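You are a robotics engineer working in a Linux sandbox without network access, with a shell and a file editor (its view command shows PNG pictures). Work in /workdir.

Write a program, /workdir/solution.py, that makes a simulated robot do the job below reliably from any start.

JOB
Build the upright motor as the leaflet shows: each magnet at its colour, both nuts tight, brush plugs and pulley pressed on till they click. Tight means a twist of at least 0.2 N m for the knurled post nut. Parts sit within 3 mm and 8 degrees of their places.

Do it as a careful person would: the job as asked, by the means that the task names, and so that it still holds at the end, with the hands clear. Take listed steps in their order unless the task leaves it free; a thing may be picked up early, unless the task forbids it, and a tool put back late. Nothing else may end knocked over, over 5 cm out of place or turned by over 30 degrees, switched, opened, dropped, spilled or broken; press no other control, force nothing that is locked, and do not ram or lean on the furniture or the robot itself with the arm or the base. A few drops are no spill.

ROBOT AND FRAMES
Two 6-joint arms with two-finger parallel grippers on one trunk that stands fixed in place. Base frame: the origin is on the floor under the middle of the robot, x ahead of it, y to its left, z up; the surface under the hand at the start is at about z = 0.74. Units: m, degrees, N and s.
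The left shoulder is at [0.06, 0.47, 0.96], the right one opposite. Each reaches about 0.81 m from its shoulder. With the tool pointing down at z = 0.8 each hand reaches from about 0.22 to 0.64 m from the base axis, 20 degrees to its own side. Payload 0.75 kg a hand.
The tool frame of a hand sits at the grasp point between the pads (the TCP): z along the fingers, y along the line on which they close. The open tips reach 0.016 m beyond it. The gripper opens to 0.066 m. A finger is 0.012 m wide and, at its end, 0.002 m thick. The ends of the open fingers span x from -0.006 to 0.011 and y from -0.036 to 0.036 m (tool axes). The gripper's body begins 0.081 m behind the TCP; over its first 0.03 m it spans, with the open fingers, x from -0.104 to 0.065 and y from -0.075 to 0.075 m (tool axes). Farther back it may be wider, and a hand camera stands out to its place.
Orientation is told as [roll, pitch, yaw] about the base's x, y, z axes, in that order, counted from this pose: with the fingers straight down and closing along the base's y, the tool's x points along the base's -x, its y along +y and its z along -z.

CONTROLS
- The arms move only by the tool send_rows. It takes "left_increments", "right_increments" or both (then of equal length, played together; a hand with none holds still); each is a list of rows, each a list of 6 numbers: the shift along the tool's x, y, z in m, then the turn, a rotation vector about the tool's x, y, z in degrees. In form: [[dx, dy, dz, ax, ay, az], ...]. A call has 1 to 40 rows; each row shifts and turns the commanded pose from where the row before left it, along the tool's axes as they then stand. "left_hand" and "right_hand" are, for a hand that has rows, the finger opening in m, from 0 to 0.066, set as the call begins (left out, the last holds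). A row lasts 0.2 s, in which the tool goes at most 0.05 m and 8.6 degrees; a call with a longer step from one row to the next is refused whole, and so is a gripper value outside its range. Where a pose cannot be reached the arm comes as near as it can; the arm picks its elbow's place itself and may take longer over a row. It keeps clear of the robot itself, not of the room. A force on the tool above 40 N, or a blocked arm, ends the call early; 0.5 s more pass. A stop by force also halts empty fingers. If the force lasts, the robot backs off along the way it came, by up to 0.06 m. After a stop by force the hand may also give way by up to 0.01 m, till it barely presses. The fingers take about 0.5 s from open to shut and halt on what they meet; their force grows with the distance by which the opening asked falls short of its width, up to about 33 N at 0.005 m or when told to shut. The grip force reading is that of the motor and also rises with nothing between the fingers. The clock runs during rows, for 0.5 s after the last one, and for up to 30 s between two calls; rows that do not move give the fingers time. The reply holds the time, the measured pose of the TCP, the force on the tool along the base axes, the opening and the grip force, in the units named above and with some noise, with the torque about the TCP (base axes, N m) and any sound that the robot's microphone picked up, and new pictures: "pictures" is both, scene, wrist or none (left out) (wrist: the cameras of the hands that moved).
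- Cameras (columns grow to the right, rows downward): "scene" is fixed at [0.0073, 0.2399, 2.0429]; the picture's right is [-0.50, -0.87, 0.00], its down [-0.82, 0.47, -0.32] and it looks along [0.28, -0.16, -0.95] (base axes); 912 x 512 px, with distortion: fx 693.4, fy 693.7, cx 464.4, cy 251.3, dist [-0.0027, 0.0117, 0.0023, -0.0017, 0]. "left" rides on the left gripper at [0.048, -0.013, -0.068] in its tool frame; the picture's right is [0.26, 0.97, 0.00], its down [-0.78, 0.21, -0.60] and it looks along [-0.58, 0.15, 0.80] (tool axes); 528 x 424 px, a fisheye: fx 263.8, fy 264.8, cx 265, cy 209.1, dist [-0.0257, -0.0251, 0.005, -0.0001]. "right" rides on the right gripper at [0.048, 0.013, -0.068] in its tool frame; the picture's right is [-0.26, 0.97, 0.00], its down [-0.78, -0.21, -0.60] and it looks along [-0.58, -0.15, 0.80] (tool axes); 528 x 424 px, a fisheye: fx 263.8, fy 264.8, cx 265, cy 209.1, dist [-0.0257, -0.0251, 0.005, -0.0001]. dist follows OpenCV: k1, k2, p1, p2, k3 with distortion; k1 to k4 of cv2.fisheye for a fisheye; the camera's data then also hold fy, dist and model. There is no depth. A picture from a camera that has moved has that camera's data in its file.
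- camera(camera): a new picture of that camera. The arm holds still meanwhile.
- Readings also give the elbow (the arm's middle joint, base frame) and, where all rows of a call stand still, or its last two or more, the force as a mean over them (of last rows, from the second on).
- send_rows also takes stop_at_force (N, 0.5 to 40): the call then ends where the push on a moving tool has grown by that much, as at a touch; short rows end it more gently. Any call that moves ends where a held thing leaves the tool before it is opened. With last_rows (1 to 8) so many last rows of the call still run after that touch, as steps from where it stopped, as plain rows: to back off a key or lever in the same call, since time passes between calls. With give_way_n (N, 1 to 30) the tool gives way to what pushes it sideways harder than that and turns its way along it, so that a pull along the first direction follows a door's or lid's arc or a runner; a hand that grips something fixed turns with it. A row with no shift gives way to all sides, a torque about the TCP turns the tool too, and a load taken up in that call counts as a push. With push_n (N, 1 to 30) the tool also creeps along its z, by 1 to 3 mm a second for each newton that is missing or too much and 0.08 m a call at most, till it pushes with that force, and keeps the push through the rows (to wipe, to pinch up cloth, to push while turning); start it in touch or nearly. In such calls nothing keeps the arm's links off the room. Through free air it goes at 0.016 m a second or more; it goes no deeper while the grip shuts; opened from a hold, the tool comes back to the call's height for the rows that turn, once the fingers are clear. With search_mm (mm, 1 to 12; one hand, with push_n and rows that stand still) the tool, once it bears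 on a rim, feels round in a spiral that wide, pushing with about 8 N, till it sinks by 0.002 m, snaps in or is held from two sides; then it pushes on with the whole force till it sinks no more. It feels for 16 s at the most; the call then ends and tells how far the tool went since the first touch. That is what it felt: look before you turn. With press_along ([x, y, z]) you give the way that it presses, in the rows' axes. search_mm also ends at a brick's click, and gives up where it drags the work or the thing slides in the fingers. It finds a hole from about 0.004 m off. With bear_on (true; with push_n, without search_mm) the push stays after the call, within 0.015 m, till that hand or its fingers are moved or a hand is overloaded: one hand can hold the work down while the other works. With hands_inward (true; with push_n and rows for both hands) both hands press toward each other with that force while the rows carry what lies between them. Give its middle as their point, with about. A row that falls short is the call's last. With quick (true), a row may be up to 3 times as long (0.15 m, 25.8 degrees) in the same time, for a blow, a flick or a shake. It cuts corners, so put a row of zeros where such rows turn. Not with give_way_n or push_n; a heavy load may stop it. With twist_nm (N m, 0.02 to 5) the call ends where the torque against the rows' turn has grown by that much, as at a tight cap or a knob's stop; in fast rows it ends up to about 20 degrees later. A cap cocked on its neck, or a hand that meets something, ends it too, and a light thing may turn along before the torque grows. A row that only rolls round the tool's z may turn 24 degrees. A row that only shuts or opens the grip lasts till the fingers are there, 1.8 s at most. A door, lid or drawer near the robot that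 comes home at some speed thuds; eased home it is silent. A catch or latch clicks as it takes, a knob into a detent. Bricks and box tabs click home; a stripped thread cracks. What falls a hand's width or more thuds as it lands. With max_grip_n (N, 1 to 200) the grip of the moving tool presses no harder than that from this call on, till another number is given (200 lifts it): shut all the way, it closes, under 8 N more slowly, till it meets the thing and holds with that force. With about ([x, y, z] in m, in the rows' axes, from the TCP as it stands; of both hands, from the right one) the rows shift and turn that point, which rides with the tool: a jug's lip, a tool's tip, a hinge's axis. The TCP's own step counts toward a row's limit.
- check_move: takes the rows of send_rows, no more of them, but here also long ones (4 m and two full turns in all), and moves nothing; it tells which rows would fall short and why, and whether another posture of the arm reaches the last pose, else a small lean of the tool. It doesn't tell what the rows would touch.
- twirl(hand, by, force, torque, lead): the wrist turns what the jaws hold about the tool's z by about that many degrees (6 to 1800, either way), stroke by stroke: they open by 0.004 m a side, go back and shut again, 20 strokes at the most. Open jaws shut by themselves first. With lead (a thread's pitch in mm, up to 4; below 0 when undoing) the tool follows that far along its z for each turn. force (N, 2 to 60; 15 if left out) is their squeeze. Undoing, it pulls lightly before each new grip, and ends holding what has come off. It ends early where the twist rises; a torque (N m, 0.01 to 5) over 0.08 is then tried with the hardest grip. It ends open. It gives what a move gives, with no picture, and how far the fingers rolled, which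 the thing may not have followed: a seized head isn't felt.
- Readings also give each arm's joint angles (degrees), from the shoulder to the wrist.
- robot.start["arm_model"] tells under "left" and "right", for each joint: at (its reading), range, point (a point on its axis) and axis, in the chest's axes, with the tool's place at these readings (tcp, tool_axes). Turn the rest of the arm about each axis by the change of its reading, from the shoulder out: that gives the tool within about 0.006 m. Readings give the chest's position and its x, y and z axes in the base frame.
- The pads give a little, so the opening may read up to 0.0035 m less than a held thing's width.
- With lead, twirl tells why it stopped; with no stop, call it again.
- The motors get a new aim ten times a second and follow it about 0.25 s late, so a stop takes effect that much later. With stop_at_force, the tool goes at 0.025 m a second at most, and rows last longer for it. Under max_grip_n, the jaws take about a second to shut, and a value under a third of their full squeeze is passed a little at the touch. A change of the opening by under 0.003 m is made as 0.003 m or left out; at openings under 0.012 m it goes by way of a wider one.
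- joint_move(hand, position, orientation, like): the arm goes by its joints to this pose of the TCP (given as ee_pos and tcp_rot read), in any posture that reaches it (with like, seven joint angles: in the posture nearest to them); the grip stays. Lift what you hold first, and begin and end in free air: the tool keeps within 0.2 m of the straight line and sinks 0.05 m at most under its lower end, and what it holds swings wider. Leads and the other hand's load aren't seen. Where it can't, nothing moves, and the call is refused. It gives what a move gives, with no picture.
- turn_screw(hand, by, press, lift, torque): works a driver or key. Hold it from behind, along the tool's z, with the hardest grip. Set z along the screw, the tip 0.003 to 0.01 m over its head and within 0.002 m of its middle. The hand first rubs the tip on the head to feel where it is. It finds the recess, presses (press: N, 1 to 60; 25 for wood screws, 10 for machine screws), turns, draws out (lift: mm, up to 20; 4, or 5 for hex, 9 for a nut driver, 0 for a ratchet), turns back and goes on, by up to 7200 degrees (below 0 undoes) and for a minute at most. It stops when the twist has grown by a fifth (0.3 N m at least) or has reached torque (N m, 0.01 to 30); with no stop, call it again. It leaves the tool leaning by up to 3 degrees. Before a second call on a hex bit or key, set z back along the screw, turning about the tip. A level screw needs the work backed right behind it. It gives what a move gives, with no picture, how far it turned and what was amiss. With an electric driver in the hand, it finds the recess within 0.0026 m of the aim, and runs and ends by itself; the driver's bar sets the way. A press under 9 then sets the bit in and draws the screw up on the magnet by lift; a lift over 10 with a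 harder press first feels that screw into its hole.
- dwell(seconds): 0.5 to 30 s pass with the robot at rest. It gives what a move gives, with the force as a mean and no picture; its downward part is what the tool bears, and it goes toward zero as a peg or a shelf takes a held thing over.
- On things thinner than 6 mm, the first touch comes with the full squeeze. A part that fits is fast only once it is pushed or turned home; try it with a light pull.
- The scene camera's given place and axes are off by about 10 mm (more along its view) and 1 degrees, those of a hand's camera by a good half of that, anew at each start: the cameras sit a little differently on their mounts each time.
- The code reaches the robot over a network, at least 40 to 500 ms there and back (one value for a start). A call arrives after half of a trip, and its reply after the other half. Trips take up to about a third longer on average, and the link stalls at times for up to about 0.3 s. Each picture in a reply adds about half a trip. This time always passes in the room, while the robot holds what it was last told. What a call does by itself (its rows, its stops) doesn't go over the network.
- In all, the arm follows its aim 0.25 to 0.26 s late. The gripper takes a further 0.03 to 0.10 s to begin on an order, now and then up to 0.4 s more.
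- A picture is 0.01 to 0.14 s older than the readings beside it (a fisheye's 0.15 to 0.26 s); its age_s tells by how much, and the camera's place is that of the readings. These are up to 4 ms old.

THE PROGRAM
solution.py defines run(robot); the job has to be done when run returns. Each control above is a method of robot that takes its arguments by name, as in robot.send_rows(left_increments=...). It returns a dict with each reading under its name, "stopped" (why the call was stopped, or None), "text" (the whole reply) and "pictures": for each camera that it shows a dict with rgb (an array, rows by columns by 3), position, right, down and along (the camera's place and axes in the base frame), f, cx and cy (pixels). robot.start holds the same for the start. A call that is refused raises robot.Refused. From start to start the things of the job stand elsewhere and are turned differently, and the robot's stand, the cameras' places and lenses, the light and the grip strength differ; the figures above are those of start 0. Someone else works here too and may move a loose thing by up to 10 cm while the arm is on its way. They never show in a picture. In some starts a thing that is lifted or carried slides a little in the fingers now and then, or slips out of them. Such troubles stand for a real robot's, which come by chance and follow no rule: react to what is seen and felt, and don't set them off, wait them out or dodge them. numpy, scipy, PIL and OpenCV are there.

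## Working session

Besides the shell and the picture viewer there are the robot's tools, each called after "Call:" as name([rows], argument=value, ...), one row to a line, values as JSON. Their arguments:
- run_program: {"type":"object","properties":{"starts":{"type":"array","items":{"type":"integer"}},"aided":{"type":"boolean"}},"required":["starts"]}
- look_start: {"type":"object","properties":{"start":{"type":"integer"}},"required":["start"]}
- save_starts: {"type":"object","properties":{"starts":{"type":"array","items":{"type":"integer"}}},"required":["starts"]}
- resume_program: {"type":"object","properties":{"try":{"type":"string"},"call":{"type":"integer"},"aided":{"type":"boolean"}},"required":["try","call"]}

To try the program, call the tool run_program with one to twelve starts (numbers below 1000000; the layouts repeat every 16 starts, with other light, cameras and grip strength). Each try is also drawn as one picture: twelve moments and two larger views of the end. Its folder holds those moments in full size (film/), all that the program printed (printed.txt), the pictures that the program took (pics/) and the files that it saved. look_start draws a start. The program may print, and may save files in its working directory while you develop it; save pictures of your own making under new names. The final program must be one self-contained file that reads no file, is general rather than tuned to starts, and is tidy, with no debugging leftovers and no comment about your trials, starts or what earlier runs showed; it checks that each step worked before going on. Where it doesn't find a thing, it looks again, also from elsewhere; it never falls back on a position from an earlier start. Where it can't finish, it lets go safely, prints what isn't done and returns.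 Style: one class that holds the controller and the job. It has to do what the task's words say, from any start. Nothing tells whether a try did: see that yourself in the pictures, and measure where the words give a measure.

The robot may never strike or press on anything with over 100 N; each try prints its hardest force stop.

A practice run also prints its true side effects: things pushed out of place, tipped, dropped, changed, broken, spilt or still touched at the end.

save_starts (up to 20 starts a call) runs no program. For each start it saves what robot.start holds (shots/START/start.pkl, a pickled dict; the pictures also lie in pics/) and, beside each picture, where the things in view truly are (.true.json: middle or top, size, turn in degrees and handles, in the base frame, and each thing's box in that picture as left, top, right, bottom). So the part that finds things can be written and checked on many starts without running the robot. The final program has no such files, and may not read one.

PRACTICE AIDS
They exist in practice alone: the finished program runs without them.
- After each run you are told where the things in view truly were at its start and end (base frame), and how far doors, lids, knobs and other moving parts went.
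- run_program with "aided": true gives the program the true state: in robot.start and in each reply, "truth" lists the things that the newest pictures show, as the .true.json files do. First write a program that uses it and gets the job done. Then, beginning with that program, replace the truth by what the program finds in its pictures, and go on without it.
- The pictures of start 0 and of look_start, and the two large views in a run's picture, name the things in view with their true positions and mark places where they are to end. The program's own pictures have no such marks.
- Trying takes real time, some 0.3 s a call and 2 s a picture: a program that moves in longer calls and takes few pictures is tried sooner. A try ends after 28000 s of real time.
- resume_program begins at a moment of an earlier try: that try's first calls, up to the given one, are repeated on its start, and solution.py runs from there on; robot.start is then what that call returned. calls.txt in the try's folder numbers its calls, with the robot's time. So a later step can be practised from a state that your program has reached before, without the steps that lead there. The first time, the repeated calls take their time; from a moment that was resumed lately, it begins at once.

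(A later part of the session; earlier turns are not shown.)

View /workdir/v/sc0.png

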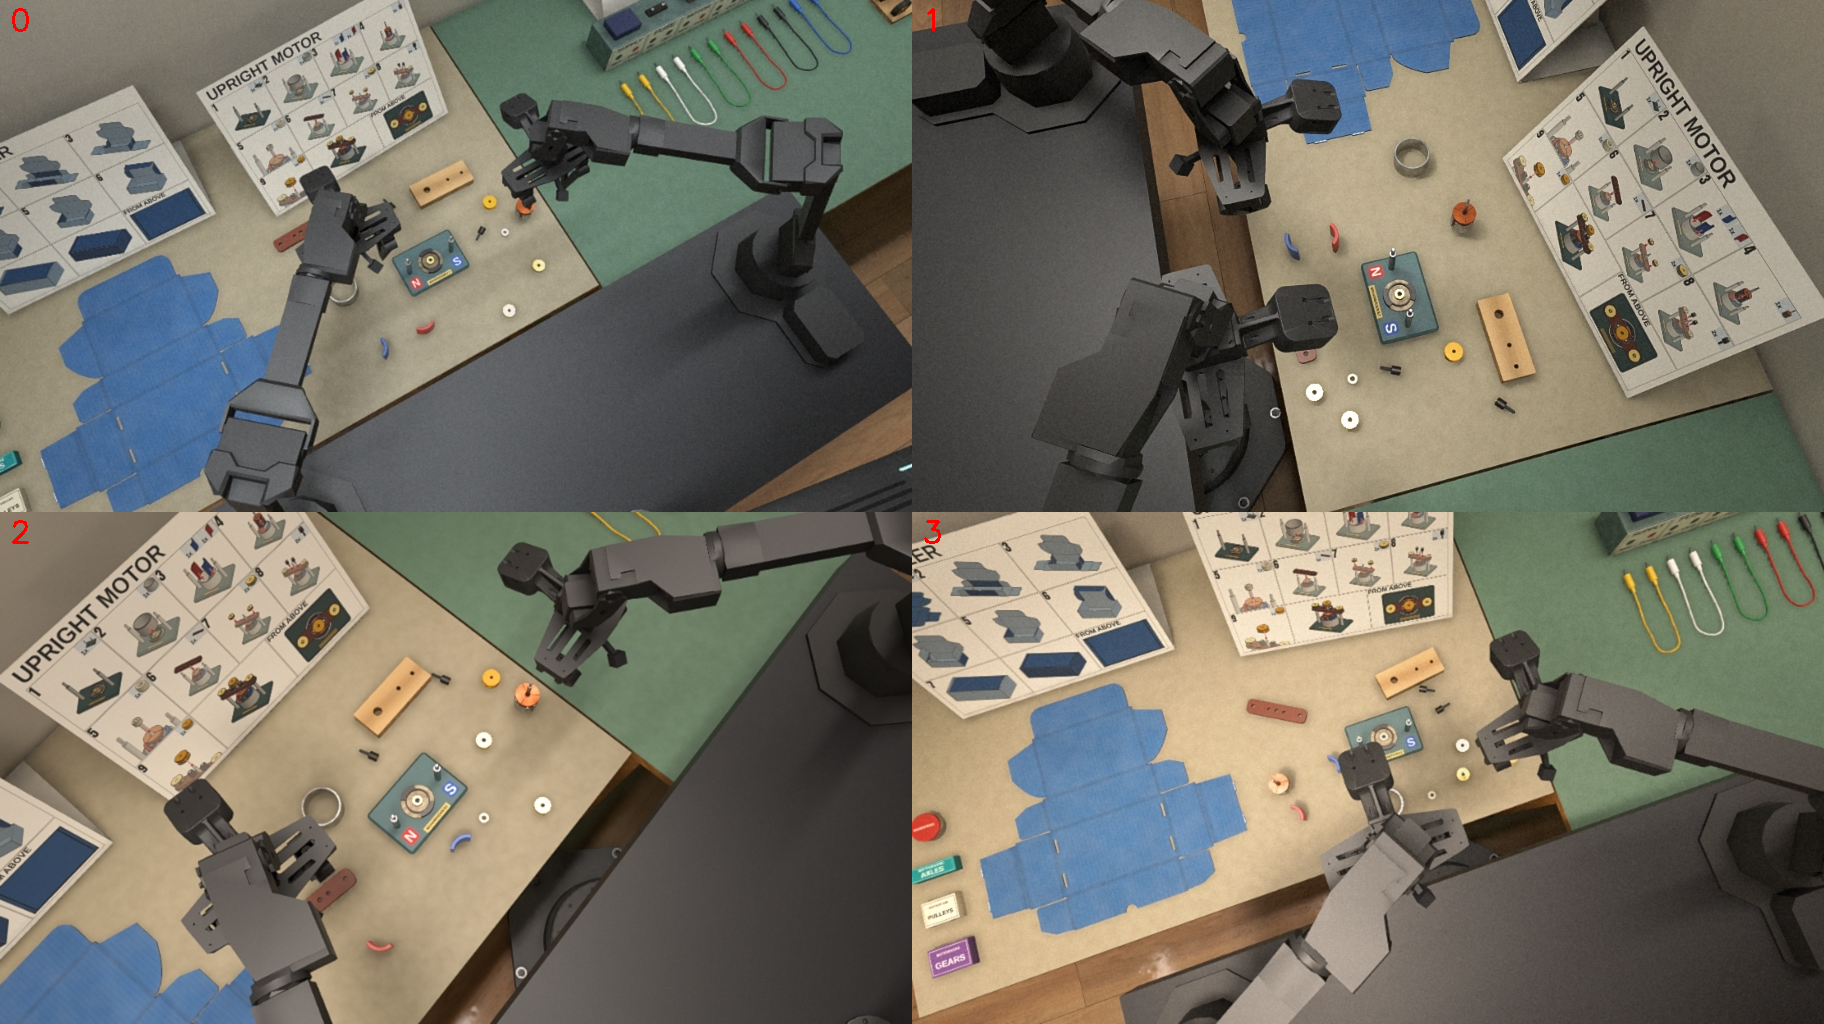

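View /workdir/v/sc1.png

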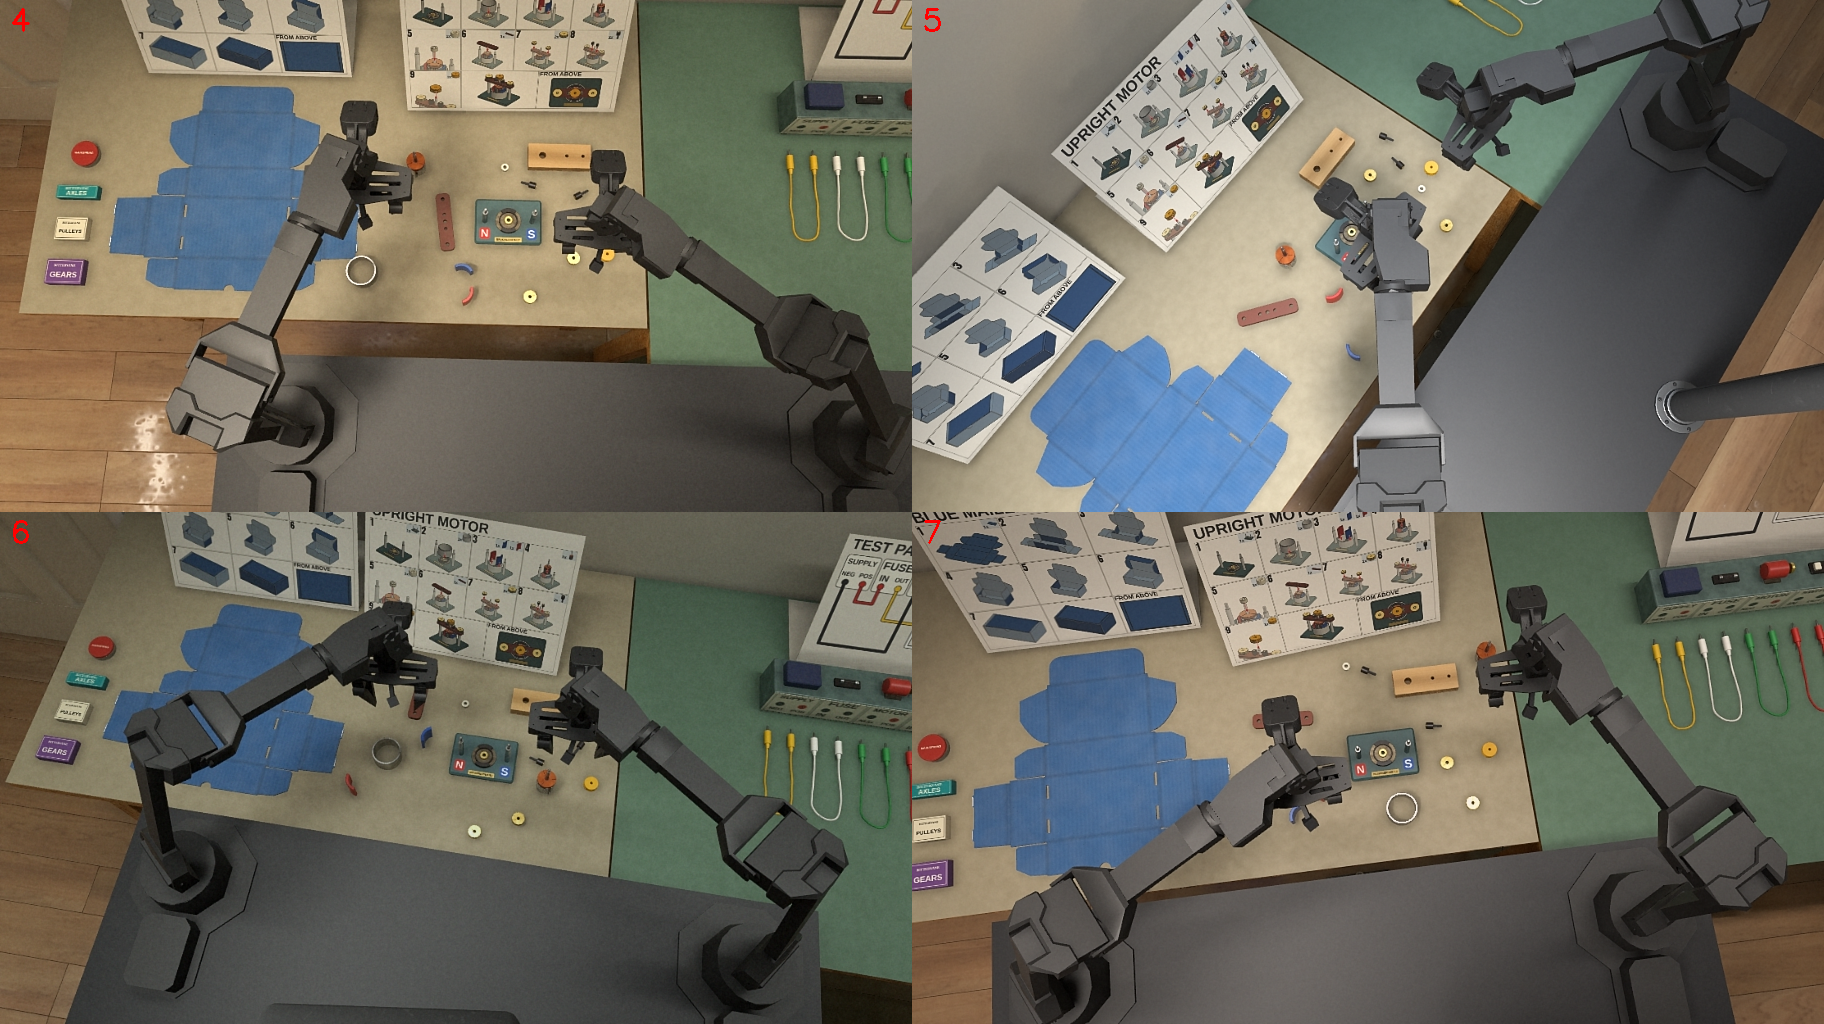

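View /workdir/v/sc2.png

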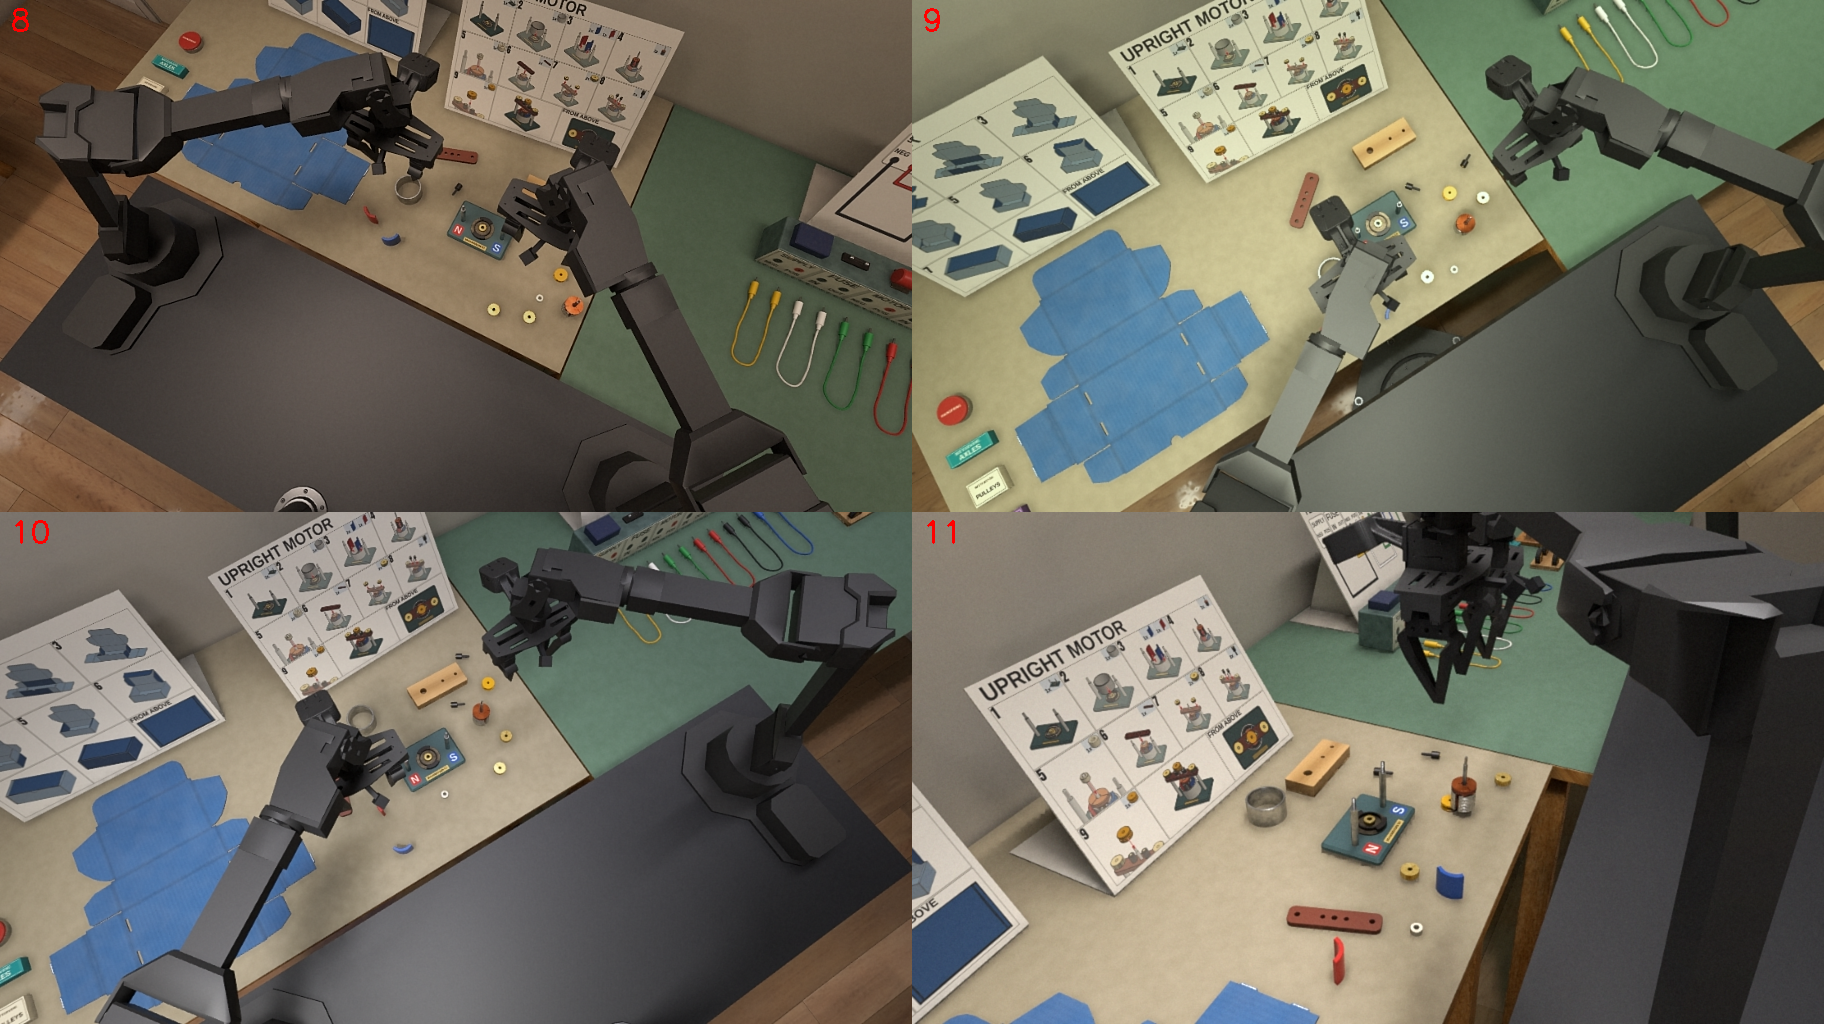

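View /workdir/v/sc3.png

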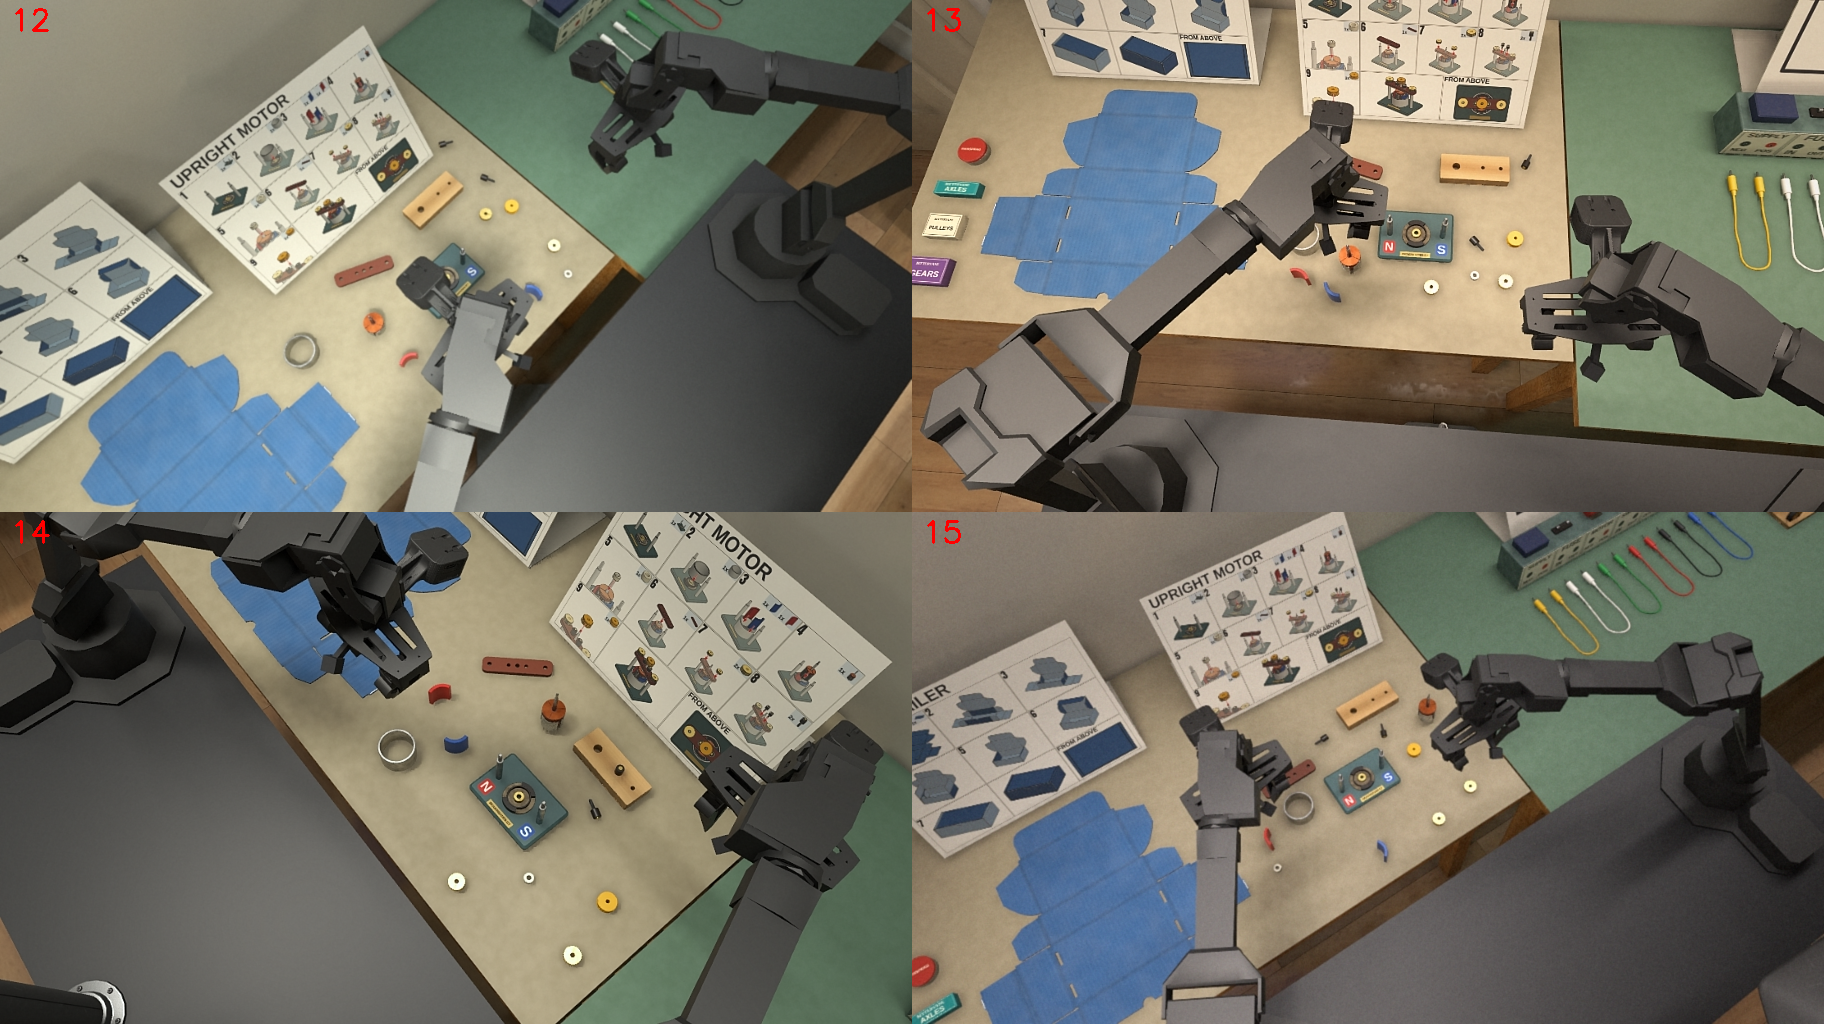

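```bash
cd /workdir; python3 -c "
import json,pickle
for i in range(16):
    T={}
    for c in ['scene','left','right']:
        for t in json.load(open(f'shots/{i}/pics/000_{c}.true.json'))['things']:
            if 'mailer' in t['name']: continue
            T[(t['name'],tuple(t['centre']))]=t
    d=pickle.load(open(f'shots/{i}/start.pkl','rb'))
    print(i,'L',d['left_ee_pos'],'R',d['right_ee_pos'],d['chest position'])
    print('   ','; '.join(f\"{k[0].split()[-1] if 'magnet' not in k[0] else k[0][:4]} {k[1][0]:.3f},{k[1][1]:.3f},{k[1][2]:.3f} y{t.get('yaw'):.0f}\"+(f\" t{t.get('tilt')}\" if t.get('tilt') else '') for k,t in sorted(T.items())))
    if i in (0,5,11): print('   ',set((t['name'],tuple(t.get('size',[]))) for t in T.values()))
"
```

```text
0 L [0.3724, 0.1878, 1.0136] R [0.3323, -0.1183, 1.0207] [-0.0, 0.0, 0.9601]
    plug 0.405,-0.055,0.746 y123 t90; plug 0.552,0.074,0.746 y16 t90; blue 0.290,0.217,0.759 y-110; bridge 0.582,0.254,0.744 y-86; armature 0.400,-0.154,0.789 y65; block 0.535,-0.040,0.751 y-90; nut 0.240,-0.024,0.746 y-50; nut 0.289,-0.122,0.746 y43; foot 0.400,0.060,0.786 y-90; red  0.285,0.132,0.759 y174; ring 0.431,0.235,0.756 y164; collar 0.383,-0.100,0.744 y-161; pulley 0.454,-0.106,0.746 y-49
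    {('drilled parts block', (0.124, 0.05, 0.022)), ('red magnet', (0.012, 0.037, 0.039)), ('blue magnet', (0.012, 0.037, 0.039)), ('steel yoke ring', (0.058, 0.058, 0.032)), ('brown bearing bridge', (0.116, 0.028, 0.008)), ('white thrust collar', (0.015, 0.015, 0.008)), ('copper armature', (0.036, 0.036, 0.098)), ('black brush plug', (0.013, 0.013, 0.031)), ('yellow drive pulley', (0.028, 0.028, 0.012)), ('motor foot', (0.13, 0.09, 0.092)), ('knurled post nut', (0.025, 0.025, 0.013))}
1 L [0.3359, 0.1116, 1.0324] R [0.2678, -0.1104, 1.0771] [-0.0001, -0.0003, 0.96]
    plug 0.459,-0.092,0.746 y155 t90; plug 0.605,-0.185,0.746 y-48 t90; blue 0.359,0.124,0.759 y-163; bridge 0.342,0.006,0.744 y-86; armature 0.626,0.103,0.789 y138; nut 0.345,-0.098,0.746 y29; nut 0.385,-0.148,0.746 y-160; foot 0.500,0.010,0.786 y-90; red  0.427,0.123,0.759 y-6; ring 0.580,0.232,0.756 y121; collar 0.402,-0.092,0.744 y176; pulley 0.556,-0.091,0.746 y-134
2 L [0.455, 0.3108, 0.9987] R [0.3912, -0.1414, 0.9526] [-0.0001, 0.0001, 0.96]
    plug 0.551,-0.062,0.746 y14 t90; plug 0.555,0.101,0.746 y16 t90; blue 0.364,0.117,0.759 y-16; bridge 0.466,0.306,0.744 y-100; armature 0.424,-0.112,0.789 y-26; block 0.585,0.010,0.751 y-90; nut 0.305,-0.003,0.746 y36; nut 0.435,-0.025,0.746 y57; foot 0.450,0.110,0.786 y-90; red  0.357,0.300,0.759 y123; ring 0.550,0.206,0.756 y-104; collar 0.360,0.066,0.744 y-133; pulley 0.489,-0.112,0.746 y71
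3 L [0.2624, 0.1234, 1.0689] R [0.3374, -0.1013, 1.0071] [-0.0001, 0.0, 0.9598]
    plug 0.470,-0.067,0.746 y-77 t90; plug 0.512,-0.050,0.746 y151 t90; blue 0.432,0.161,0.759 y-71; bridge 0.568,0.235,0.744 y-121; armature 0.427,0.267,0.789 y-91; block 0.552,-0.028,0.751 y-82; nut 0.337,-0.056,0.746 y-14; nut 0.388,-0.074,0.746 y125; foot 0.450,0.060,0.786 y-90; red  0.369,0.251,0.759 y-68; ring 0.330,0.095,0.756 y106; collar 0.320,0.011,0.744 y-51; pulley 0.339,-0.154,0.746 y-6
4 L [0.3899, 0.3384, 1.0512] R [0.3509, -0.0174, 0.9888] [0.0001, -0.0001, 0.96]
    plug 0.512,-0.035,0.746 y-60 t90; plug 0.529,0.071,0.746 y76 t90; blue 0.353,0.193,0.759 y-15; bridge 0.448,0.233,0.744 y-172; armature 0.557,0.292,0.789 y120; block 0.585,0.010,0.751 y-90; nut 0.303,0.067,0.746 y91; nut 0.381,-0.017,0.746 y111; foot 0.450,0.110,0.786 y-90; red  0.299,0.183,0.759 y-119; ring 0.342,0.388,0.756 y135; collar 0.563,0.118,0.744 y3; pulley 0.391,-0.082,0.746 y170
5 L [0.3285, 0.1296, 1.0226] R [0.33, -0.1251, 0.9959] [-0.0001, 0.0001, 0.9601]
    plug 0.466,-0.117,0.746 y-9 t90; plug 0.515,-0.149,0.746 y-168 t90; blue 0.310,0.249,0.759 y80; bridge 0.489,0.278,0.744 y-129; armature 0.520,0.176,0.789 y-31; block 0.585,-0.040,0.751 y-90; nut 0.310,-0.062,0.746 y48; nut 0.493,-0.061,0.746 y-22; foot 0.450,0.060,0.786 y-90; red  0.400,0.181,0.759 y157; ring 0.315,0.086,0.756 y-136; collar 0.394,-0.099,0.744 y106; pulley 0.404,-0.147,0.746 y-28
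    {('drilled parts block', (0.124, 0.05, 0.022)), ('red magnet', (0.012, 0.037, 0.039)), ('blue magnet', (0.012, 0.037, 0.039)), ('steel yoke ring', (0.058, 0.058, 0.032)), ('brown bearing bridge', (0.116, 0.028, 0.008)), ('white thrust collar', (0.015, 0.015, 0.008)), ('copper armature', (0.036, 0.036, 0.098)), ('black brush plug', (0.013, 0.013, 0.031)), ('yellow drive pulley', (0.028, 0.028, 0.012)), ('motor foot', (0.13, 0.09, 0.092)), ('knurled post nut', (0.025, 0.025, 0.013))}
6 L [0.3844, 0.162, 0.9834] R [0.3242, -0.1396, 1.0247] [0.0001, 0.0001, 0.96]
    plug 0.413,-0.095,0.746 y73 t90; plug 0.453,-0.175,0.746 y152 t90; blue 0.421,0.132,0.759 y69; bridge 0.523,0.164,0.744 y-3; armature 0.360,-0.117,0.789 y151; block 0.535,-0.090,0.751 y-90; nut 0.245,0.004,0.746 y-140; nut 0.284,-0.075,0.746 y-77; foot 0.400,0.010,0.786 y-90; red  0.296,0.258,0.759 y122; ring 0.375,0.202,0.756 y168; collar 0.515,0.066,0.744 y-172; pulley 0.380,-0.207,0.746 y-143
7 L [0.2856, 0.0466, 1.0473] R [0.3915, -0.2892, 1.0619] [0.0, 0.0, 0.96]
    plug 0.444,-0.195,0.746 y-99 t90; plug 0.568,-0.084,0.746 y-121 t90; blue 0.307,0.086,0.759 y60; bridge 0.493,0.092,0.744 y-93; armature 0.567,-0.310,0.789 y-177; block 0.535,-0.190,0.751 y-90; nut 0.286,-0.245,0.746 y156; nut 0.368,-0.209,0.746 y-73; foot 0.400,-0.090,0.786 y-90; red  0.340,0.040,0.759 y112; ring 0.290,-0.111,0.756 y-84; collar 0.585,-0.041,0.744 y-95; pulley 0.384,-0.293,0.746 y-133
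8 L [0.3406, 0.0945, 1.0401] R [0.3093, -0.1711, 1.0761] [0.0001, 0.0002, 0.9601]
    plug 0.451,-0.183,0.746 y53 t90; plug 0.460,0.052,0.746 y172 t90; blue 0.290,0.120,0.759 y-140; bridge 0.534,0.100,0.744 y-73; armature 0.326,-0.274,0.789 y-118; block 0.535,-0.140,0.751 y-90; nut 0.255,-0.136,0.746 y-110; nut 0.273,-0.207,0.746 y-55; foot 0.400,-0.040,0.786 y-90; red  0.318,0.187,0.759 y162; ring 0.409,0.143,0.756 y-75; collar 0.319,-0.211,0.744 y79; pulley 0.384,-0.230,0.746 y-81
9 L [0.3516, 0.0066, 0.9503] R [0.3691, -0.2974, 1.008] [0.0001, 0.0001, 0.9599]
    plug 0.468,-0.315,0.746 y-63 t90; plug 0.478,-0.191,0.746 y-141 t90; blue 0.295,-0.019,0.759 y26; bridge 0.572,0.007,0.744 y-50; armature 0.357,-0.229,0.789 y-50; block 0.585,-0.190,0.751 y-90; nut 0.311,-0.116,0.746 y-106; nut 0.385,-0.298,0.746 y-3; foot 0.450,-0.090,0.786 y-90; red  0.321,0.116,0.759 y63; ring 0.413,0.035,0.756 y-66; collar 0.295,-0.169,0.744 y-121; pulley 0.429,-0.247,0.746 y14
10 L [0.3232, 0.1428, 0.9986] R [0.377, -0.1788, 1.0025] [0.0, 0.0, 0.96]
    plug 0.476,-0.107,0.746 y-117 t90; plug 0.572,-0.176,0.746 y-122 t90; blue 0.262,0.144,0.759 y158; bridge 0.440,0.197,0.744 y168; armature 0.420,-0.129,0.789 y-120; block 0.535,-0.090,0.751 y-90; nut 0.306,-0.105,0.746 y169; nut 0.359,-0.154,0.746 y122; foot 0.400,0.010,0.786 y-90; red  0.361,0.140,0.759 y66; ring 0.546,0.088,0.756 y78; collar 0.319,0.019,0.744 y106; pulley 0.484,-0.188,0.746 y92
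11 L [0.3038, 0.1822, 1.0786] R [0.3391, -0.0943, 0.9943] [0.0, -0.0, 0.9602]
    plug 0.438,-0.150,0.746 y13 t90; plug 0.488,-0.074,0.746 y-166 t90; blue 0.307,0.132,0.759 y86; bridge 0.417,0.231,0.744 y-164; armature 0.345,-0.036,0.789 y137; block 0.585,-0.040,0.751 y-90; nut 0.310,-0.127,0.746 y152; nut 0.364,0.120,0.746 y50; foot 0.450,0.060,0.786 y-90; red  0.378,0.295,0.759 y-155; ring 0.603,0.085,0.756 y129; collar 0.321,0.205,0.744 y12; pulley 0.365,-0.041,0.746 y64
    {('drilled parts block', (0.124, 0.05, 0.022)), ('red magnet', (0.012, 0.037, 0.039)), ('blue magnet', (0.012, 0.037, 0.039)), ('steel yoke ring', (0.058, 0.058, 0.032)), ('brown bearing bridge', (0.116, 0.028, 0.008)), ('white thrust collar', (0.015, 0.015, 0.008)), ('copper armature', (0.036, 0.036, 0.098)), ('black brush plug', (0.013, 0.013, 0.031)), ('yellow drive pulley', (0.028, 0.028, 0.012)), ('motor foot', (0.13, 0.09, 0.092)), ('knurled post nut', (0.025, 0.025, 0.013))}
12 L [0.2834, 0.0581, 1.0464] R [0.3333, -0.2958, 1.0688] [0.0002, -0.0001, 0.9599]
    plug 0.540,-0.253,0.746 y-159 t90; plug 0.661,-0.253,0.746 y-118 t90; blue 0.312,-0.136,0.759 y-79; bridge 0.577,0.056,0.744 y-115; armature 0.478,0.114,0.789 y-38; block 0.585,-0.140,0.751 y-90; nut 0.347,-0.236,0.746 y-175; nut 0.489,-0.192,0.746 y13; foot 0.450,-0.040,0.786 y-90; red  0.392,0.115,0.759 y-14; ring 0.541,0.241,0.756 y-108; collar 0.290,-0.212,0.744 y1; pulley 0.464,-0.241,0.746 y-115
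13 L [0.406, 0.2359, 0.9952] R [0.2806, -0.0689, 1.0435] [0.0, 0.0001, 0.96]
    plug 0.492,0.002,0.746 y-137 t90; plug 0.662,-0.088,0.746 y-25 t90; blue 0.383,0.246,0.759 y140; bridge 0.636,0.235,0.744 y-106; armature 0.442,0.219,0.789 y11; nut 0.408,0.079,0.746 y-29; nut 0.426,-0.046,0.746 y-65; foot 0.500,0.110,0.786 y-90; red  0.411,0.301,0.759 y-25; ring 0.481,0.305,0.756 y70; collar 0.434,0.006,0.744 y-47; pulley 0.506,-0.063,0.746 y-150
14 L [0.286, 0.0445, 1.0697] R [0.4715, -0.3435, 1.0072] [0.0001, -0.0001, 0.96]
    plug 0.479,-0.171,0.746 y69 t90; plug 0.542,-0.154,0.761 y87; blue 0.382,0.036,0.759 y-123; bridge 0.553,0.091,0.744 y136; armature 0.526,-0.023,0.789 y-37; block 0.543,-0.140,0.751 y-93; nut 0.250,-0.129,0.746 y21; nut 0.310,-0.308,0.746 y-162; leaflet 0.739,-0.090,0.873 y-93; foot 0.400,-0.090,0.786 y-90; red  0.418,0.125,0.759 y68; ring 0.307,0.088,0.756 y74; collar 0.335,-0.189,0.744 y72; pulley 0.398,-0.284,0.746 y-41
15 L [0.3844, 0.2876, 1.0691] R [0.2846, -0.0452, 1.039] [-0.0, 0.0, 0.9598]
    plug 0.521,-0.036,0.746 y-21 t90; plug 0.571,0.081,0.746 y94 t90; blue 0.303,0.107,0.759 y-97; bridge 0.535,0.179,0.744 y-89; armature 0.498,-0.129,0.789 y131; nut 0.300,-0.019,0.746 y62; nut 0.321,-0.110,0.746 y-96; foot 0.450,0.060,0.786 y-90; red  0.441,0.276,0.759 y73; ring 0.464,0.195,0.756 y-67; collar 0.388,0.289,0.744 y-5; pulley 0.448,-0.063,0.746 y-48
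```

```bash
cd /workdir; cat > solution.py <<'EOF'
import numpy as np, os, pickle
from scipy.spatial.transform import Rotation as Rot
R0=np.diag([-1.,1,-1])
def rpy2R(r): return Rot.from_euler('xyz',r,degrees=True).as_matrix()@R0
def run(robot):
    print(os.getcwd(), os.listdir('.'), os.path.exists('/workdir/shots'))
    print([k for k in dir(robot) if not k.startswith('_')])
    st={'r':robot.start}
    print(robot.start.get('truth'))
    def pose(h):
        r=st['r']; return np.array(r[h+'_ee_pos']),rpy2R(r[h+'_tcp_rot'])
    def go(h,p,rpy,pic='wrist',**kw):
        p0,Ra=pose(h); Rb=rpy2R(rpy); p=np.array(p)
        rv=Rot.from_matrix(Ra.T@Rb).as_rotvec()
        n=int(max(np.linalg.norm(p-p0)/0.03,np.degrees(np.linalg.norm(rv))/6,1))+1
        rows=[]
        for i in range(n):
            Ri=Ra@Rot.from_rotvec(rv*i/n).as_matrix()
            rows.append(list(Ri.T@(p-p0)/n)+list(np.degrees(rv)/n))
        rows+=[[0]*6]*2
        st['r']=robot.send_rows(**{h+'_increments':rows},pictures=pic,**kw)
        print(h,'aim',p,rpy,'got',st['r'][h+'_ee_pos'],st['r'][h+'_tcp_rot'],st['r'][h+'_wrist_force'],st['r']['time_s'],st['r']['stopped'])
    go('right',[0.33,-0.25,1.02],[0,0,0],'none')
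    go('left',[0.55,0.17,0.98],[0,-35,0])
    print(st['r']['text']); print(st['r'].keys()); print(st['r'].get('truth'))
    for i in range(3):
        st['r']=robot.send_rows(left_increments=[[0]*6]*2)
        print(st['r']['left_ee_pos'],st['r']['left_tcp_rot'],st['r']['time_s'])
    go('left',[0.64,0.16,0.99],[0,-20,0])
    go('left',[0.64,0.06,0.99],[0,-20,0])
    go('left',[0.64,-0.04,0.99],[0,-20,0])
    go('left',[0.61,-0.04,0.90],[0,-20,0])
    go('left',[0.61,0.06,0.90],[0,-20,0])
    go('left',[0.61,0.16,0.90],[0,-20,0])
    go('left',[0.42,0.06,0.90],[0,0,0])
    go('left',[0.40,0.06,0.86],[0,0,0])
    go('left',[0.40,0.06,0.95],[0,0,0],'both')
EOF
```

```text
(no output)
```

Call:
run_program(starts=[0], aided=true)

```text
start 0: the program ran to its end; ended at 22 s after 14 calls; force stops 0; side effects: none; picture: runs/003_start0/film.png
truly, at the start (base frame, m): steel yoke ring middle [0.431, 0.235, 0.756], turned 164.0 degrees; red magnet middle [0.285, 0.132, 0.759], turned 174.0 degrees; blue magnet middle [0.29, 0.217, 0.759], turned -110.0 degrees; copper armature middle [0.4, -0.154, 0.789], turned 65.0 degrees; white thrust collar middle [0.383, -0.1, 0.744], turned -161.0 degrees; brown bearing bridge middle [0.582, 0.254, 0.744], turned -86.0 degrees; knurled post nut middle [0.24, -0.024, 0.746], turned -50.0 degrees; knurled post nut middle [0.289, -0.122, 0.746], turned 43.0 degrees; black brush plug middle [0.552, 0.074, 0.746], turned 16.0 degrees; black brush plug middle [0.405, -0.055, 0.746], turned 123.0 degrees; yellow drive pulley middle [0.454, -0.106, 0.746], turned -49.0 degrees; motor foot middle [0.4, 0.06, 0.786], turned -90.0 degrees; blue mailer right inner wall middle [0.377, 0.386, 0.741], turned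 to 0.0 degrees (shut 90.0, open 0.0); drilled parts block middle [0.535, -0.04, 0.751], turned -90.0 degrees; blue mailer right wall top middle [0.377, 0.42, 0.741], turned to 0.0 degrees (shut 90.0, open 0.0); blue mailer right outer wall middle [0.377, 0.455, 0.741], turned to 0.0 degrees (shut 90.0, open 0.0)
truly, at the end (base frame, m): steel yoke ring middle [0.431, 0.235, 0.756], turned 164.0 degrees; red magnet middle [0.285, 0.132, 0.759], turned 174.0 degrees; blue magnet middle [0.29, 0.217, 0.759], turned -110.0 degrees; copper armature middle [0.4, -0.154, 0.789], turned 65.0 degrees; white thrust collar middle [0.383, -0.1, 0.744], turned -161.0 degrees; brown bearing bridge middle [0.582, 0.254, 0.744], turned -86.0 degrees; knurled post nut middle [0.24, -0.024, 0.746], turned -50.0 degrees; knurled post nut middle [0.289, -0.122, 0.746], turned 43.0 degrees; black brush plug middle [0.552, 0.074, 0.746], turned 16.0 degrees; black brush plug middle [0.405, -0.055, 0.746], turned 123.0 degrees; yellow drive pulley middle [0.454, -0.106, 0.746], turned -49.0 degrees; motor foot middle [0.4, 0.06, 0.786], turned -90.0 degrees; drilled parts block middle [0.535, -0.04, 0.751], turned -90.0 degrees; leaflet middle [0.753, 0.083, 0.873], turned -84.0 degrees; blue mailer right inner wall middle [0.377, 0.386, 0.741], turned to 0.0 degrees (shut 90.0, open 0.0); blue mailer right wall top middle [0.377, 0.42, 0.741], turned to 0.0 degrees (shut 90.0, open 0.0)
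truly, parts that move: blue mailer right inner wall turns from 90 (shut) to 0 (open) degrees: 0 at the start, 0 to 0 on the way, 0 at the end; blue mailer right wall top turns from 90 (shut) to 0 (open) degrees: 0 at the start, 0 to 0 on the way, 0 at the end; blue mailer right outer wall turns from 90 (shut) to 0 (open) degrees: 0 at the start, 0 to 0 on the way, 0 at the end; blue mailer right back ear turns from 90 (shut) to 0 (open) degrees: 0 at the start, 0 to 0 on the way, 0 at the end; blue mailer right lid wing turns from 90 (shut) to 0 (open) degrees: 0 at the start, 0 to 0 on the way, 0 at the end
top_z': [0.74, 0.753]}, {'name': 'black brush plug', 'centre': [0.552, 0.074, 0.746], 'size': [0.013, 0.013, 0.031], 'yaw': 16.0, 'tilt': 90, 'foot_top_z': [0.74, 0.753]}, {'name': 'black brush plug', 'centre': [0.405, -0.055, 0.746], 'size': [0.013, 0.013, 0.031], 'yaw': 123.0, 'tilt': 90, 'foot_top_z': [0.74, 0.753]}, {'name': 'yellow drive pulley', 'centre': [0.454, -0.106, 0.746], 'size': [0.028, 0.028, 0.012], 'yaw': -49.0, 'tilt': 0, 'foot_top_z': [0.74, 0.752]}, {'name': 'leaflet', 'centre': [0.753, 0.083, 0.873], 'size': [0.42, 0.193, 0.265], 'yaw': -84.0, 'tilt': 0, 'foot_top_z': [0.74, 1.005]}, {'name': 'motor foot', 'centre': [0.4, 0.06, 0.786], 'size': [0.13, 0.09, 0.092], 'yaw': -90.0, 'tilt': 0, 'foot_top_z': [0.74, 0.832]}, {'name': 'drilled parts block', 'centre': [0.535, -0.04, 0.751], 'size': [0.124, 0.05, 0.022], 'yaw': -90.0, 'tilt': 0, 'foot_top_z': [0.74, 0.762]}, {'name': 'blue mailer right inner wall', 'centre': [0.377, 0.386, 0.741], 'handles': [[0.377, 0.363, 0.741]], 'moves': 'turns', 'axis': [-1.0, 0.0, 0.0], 'pivot': [0.377, 0.417, 0.741], 'now': 0.0, 'shut_open': [90.0, 0.0]}, {'name': 'blue mailer right back ear', 'centre': [0.469, 0.463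, 0.741], 'handles': [[0.465, 0.441, 0.741]], 'moves': 'turns', 'axis': [-1.0, 0.0, 0.0], 'pivot': [0.471, 0.49, 0.741], 'now': 0.0, 'shut_open': [90.0, 0.0]}]
[0.5478, 0.1692, 0.9777] [0.4, -34.4, -0.7] 5.8
[0.548, 0.1692, 0.9778] [0.4, -34.4, -0.6] 6.9
[0.5481, 0.1692, 0.9778] [0.4, -34.4, -0.6] 8.0
left aim [0.64 0.16 0.99] [0, -20, 0] got [0.6168, 0.1633, 0.9894] [-0.4, -23.7, 0.3] [-9.2, 4.8, -1.8] 9.6 None
left aim [0.64 0.06 0.99] [0, -20, 0] got [0.6167, 0.1633, 0.9876] [-0.3, -23.5, 0.5] [-6.1, 4.1, -0.9] 10.7 None
left aim [ 0.64 -0.04  0.99] [0, -20, 0] got [0.6169, 0.1632, 0.9873] [-0.3, -23.4, 0.5] [-5.5, 3.5, 0.4] 11.7 None
left aim [ 0.61 -0.04  0.9 ] [0, -20, 0] got [0.6163, 0.1618, 0.9865] [-0.3, -23.4, 0.4] [-4.7, 3.9, -0.7] 12.7 None
left aim [0.61 0.06 0.9 ] [0, -20, 0] got [0.6149, 0.1554, 0.9803] [-0.2, -23.4, 0.1] [-2.6, 2.7, 0.0] 13.8 None
left aim [0.61 0.16 0.9 ] [0, -20, 0] got [0.608, 0.154, 0.885] [0.7, -19.4, -0.7] [11.5, -7.2, 0.2] 15.7 None
left aim [0.42 0.06 0.9 ] [0, 0, 0] got [0.4264, 0.0628, 0.898] [0.0, -0.6, 0.3] [7.0, -7.3, -0.7] 18.6 None
left aim [0.4  0.06 0.86] [0, 0, 0] got [0.3983, 0.0606, 0.8601] [0.3, 0.0, 0.3] [6.5, -7.8, -2.1] 20.2 None
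left aim [0.4  0.06 0.95] [0, 0, 0] got [0.3951, 0.0623, 0.9486] [0.5, 0.5, 0.1] [-0.5, 0.5, -4.2] 22.0 None
```

```bash
cd /workdir/runs/003_start0; ls . pics; cat calls.txt | cut -c1-200 | head -20; cut -c1-600 printed.txt | head -40; cd /workdir; python3 -c "
import cv2,numpy as np,glob
fs=sorted(glob.glob('runs/003_start0/pics/*left.png'));print(fs)
"
```

```text
.:
calls.txt
film
film.png
pics
printed.txt
solution.py

pics:
000_left.json
000_left.png
000_right.json
000_right.png
000_scene.json
000_scene.png
002_left.json
002_left.png
007_left.json
007_left.png
008_left.json
008_left.png
009_left.json
009_left.png
011_left.json
011_left.png
012_left.json
012_left.png
013_left.json
013_left.png
014_left.json
014_left.png
016_left.json
016_left.png
017_left.json
017_left.png
017_scene.json
017_scene.png
1 2.0 s send_rows
2 4.5 s send_rows
3 5.8 s send_rows
4 6.9 s send_rows
5 8.0 s send_rows
6 9.6 s send_rows
7 10.7 s send_rows
8 11.7 s send_rows
9 12.7 s send_rows
10 13.8 s send_rows
11 15.7 s send_rows
12 18.6 s send_rows
13 20.2 s send_rows
14 22.0 s send_rows
/workdir/runs/003_start0 ['.link', 'solution.py', 'printed.txt', 'pics'] True
['Refused', 'start']
[{'name': 'steel yoke ring', 'centre': [0.431, 0.235, 0.756], 'size': [0.058, 0.058, 0.032], 'yaw': 164.0, 'tilt': 0, 'foot_top_z': [0.74, 0.772]}, {'name': 'red magnet', 'centre': [0.285, 0.132, 0.759], 'size': [0.012, 0.037, 0.039], 'yaw': 174.0, 'tilt': 0, 'foot_top_z': [0.74, 0.779]}, {'name': 'blue magnet', 'centre': [0.29, 0.217, 0.759], 'size': [0.012, 0.037, 0.039], 'yaw': -110.0, 'tilt': 0, 'foot_top_z': [0.74, 0.779]}, {'name': 'copper armature', 'centre': [0.4, -0.154, 0.789], 'size': [0.036, 0.036, 0.098], 'yaw': 65.0, 'tilt': 0, 'foot_top_z': [0.74, 0.838]}, {'name': 'white thrust
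right aim [ 0.33 -0.25  1.02] [0, 0, 0] got [0.3298, -0.2488, 1.0182] [0.3, 0.3, -0.3] [4.0, 3.7, 1.7] 2.0 None
left aim [0.55 0.17 0.98] [0, -35, 0] got [0.5476, 0.1692, 0.9775] [0.5, -34.4, -0.7] [-5.0, 4.5, -0.7] 4.5 None
time_s: 4.5
left_ee_pos: [0.5476, 0.1692, 0.9775]
left_tcp_rot: [0.5, -34.4, -0.7]
left_wrist_force: [-5.0, 4.5, -0.7]
left_mean force: [-5.4, 4.74, -1.03]
left_torque: [0.05, 0.08, -0.05]
left_gripper_width: 0.066
left_finger_force: 0.0
left_joint angles: [38.8, 26.4, 0.0, 75.1, -26.1, 53.5, 49.2]
left_elbow: [0.2058, 0.3529, 1.2019]
right_ee_pos: [0.3296, -0.2491, 1.0182]
right_tcp_rot: [0.3, 0.3, -0.3]
right_wrist_force: [4.9, 4.0, 2.0]
right_mean force: [4.17, 4.01, 1.32]
right_torque: [-0.06, 0.01, -0.1]
right_gripper_width: 0.066
right_finger_force: 0.2
right_joint angles: [39.1, -1.5, 0.0, 99.8, 0.4, 81.8, 39.4]
right_elbow: [0.1002, -0.4371, 1.2611]
left joints allow a turn about the tool's z of: [220.0, -120.0]
chest position: [-0.0, 0.0, 0.9601]
chest axes: [[1.0, 0.0, 0.0], [0.0, 1.0, 0.0], [0.0, 0.0, 1.0]]
dict_keys(['stopped', 'text', 'time_s', 'left_ee_pos', 'left_tcp_rot', 'left_wrist_force', 'left_mean force', 'left_torque', 'left_gripper_width', 'left_finger_force', 'left_joint angles', 'left_elbow', 'right_ee_pos', 'right_tcp_rot', 'right_wrist_force', 'right_mean force', 'right_torque', 'right_gripper_width', 'right_finger_force', 'right_joint angles', 'right_elbow', "left joints allow a turn about the tool's z of", 'chest position', 'chest axes', 'truth', 'pictures'])
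[{'name': 'steel yoke ring', 'centre': [0.431, 0.235, 0.756], 'size': [0.058, 0.058, 0.032], 'yaw': 164.0, 'tilt': 0, 'foot_top_z': [0.74, 0.772]}, {'name': 'red magnet', 'centre': [0.285, 0.132, 0.759], 'size': [0.012, 0.037, 0.039], 'yaw': 174.0, 'tilt': 0, 'foot_top_z': [0.74, 0.779]}, {'name': 'blue magnet', 'centre': [0.29, 0.217, 0.759], 'size': [0.012, 0.037, 0.039], 'yaw': -110.0, 'tilt': 0, 'foot_top_z': [0.74, 0.779]}, {'name': 'copper armature', 'centre': [0.4, -0.154, 0.789], 'size': [0.036, 0.036, 0.098], 'yaw': 65.0, 'tilt': 0, 'foot_top_z': [0.74, 0.838]}, {'name': 'white thrust
[0.5478, 0.1692, 0.9777] [0.4, -34.4, -0.7] 5.8
[0.548, 0.1692, 0.9778] [0.4, -34.4, -0.6] 6.9
[0.5481, 0.1692, 0.9778] [0.4, -34.4, -0.6] 8.0
left aim [0.64 0.16 0.99] [0, -20, 0] got [0.6168, 0.1633, 0.9894] [-0.4, -23.7, 0.3] [-9.2, 4.8, -1.8] 9.6 None
left aim [0.64 0.06 0.99] [0, -20, 0] got [0.6167, 0.1633, 0.9876] [-0.3, -23.5, 0.5] [-6.1, 4.1, -0.9] 10.7 None
left aim [ 0.64 -0.04  0.99] [0, -20, 0] got [0.6169, 0.1632, 0.9873] [-0.3, -23.4, 0.5] [-5.5, 3.5, 0.4] 11.7 None
left aim [ 0.61 -0.04  0.9 ] [0, -20, 0] got [0.6163, 0.1618, 0.9865] [-0.3, -23.4, 0.4] [-4.7, 3.9, -0.7] 12.7 None
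left aim [0.61 0.06 0.9 ] [0, -20, 0] got [0.6149, 0.1554, 0.9803] [-0.2, -23.4, 0.1] [-2.6, 2.7, 0.0] 13.8 None
left aim [0.61 0.16 0.9 ] [0, -20, 0] got [0.608, 0.154, 0.885] [0.7, -19.4, -0.7] [11.5, -7.2, 0.2] 15.7 None
left aim [0.42 0.06 0.9 ] [0, 0, 0] got [0.4264, 0.0628, 0.898] [0.0, -0.6, 0.3] [7.0, -7.3, -0.7] 18.6 None
left aim [0.4  0.06 0.86] [0, 0, 0] got [0.3983, 0.0606, 0.8601] [0.3, 0.0, 0.3] [6.5, -7.8, -2.1] 20.2 None
['runs/003_start0/pics/000_left.png', 'runs/003_start0/pics/002_left.png', 'runs/003_start0/pics/007_left.png', 'runs/003_start0/pics/008_left.png', 'runs/003_start0/pics/009_left.png', 'runs/003_start0/pics/011_left.png', 'runs/003_start0/pics/012_left.png', 'runs/003_start0/pics/013_left.png', 'runs/003_start0/pics/014_left.png', 'runs/003_start0/pics/016_left.png', 'runs/003_start0/pics/017_left.png']
```

```bash
cd /workdir; cat > mont.py <<'EOF'
import cv2,numpy as np,sys
def mont(files,out,cols=3,scale=1.0,rot=True,crop=None):
    ims=[]
    for f in files:
        im=cv2.imread(f) if isinstance(f,str) else f
        if crop: im=im[crop[1]:crop[3],crop[0]:crop[2]]
        if rot: im=cv2.rotate(im,cv2.ROTATE_180)
        im=cv2.resize(im,None,fx=scale,fy=scale,interpolation=cv2.INTER_CUBIC if scale>=1 else cv2.INTER_AREA)
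        if isinstance(f,str): cv2.putText(im,f.split('/')[-1][:-4],(5,15),0,0.5,(0,0,255),1)
        ims.append(im)
    h=max(i.shape[0] for i in ims);w=max(i.shape[1] for i in ims)
    rows=(len(ims)+cols-1)//cols
    M=np.zeros((rows*h,cols*w,3),np.uint8)
    for k,im in enumerate(ims): M[k//cols*h:k//cols*h+im.shape[0],k%cols*w:k%cols*w+im.shape[1]]=im
    cv2.imwrite(out,M)
EOF
python3 -c "
from mont import *
mont([f'runs/003_start0/pics/{n}_left.png' for n in ['002','007','013','016']],'v/a.png',2,1.7)"
```

```text
(no output)
```

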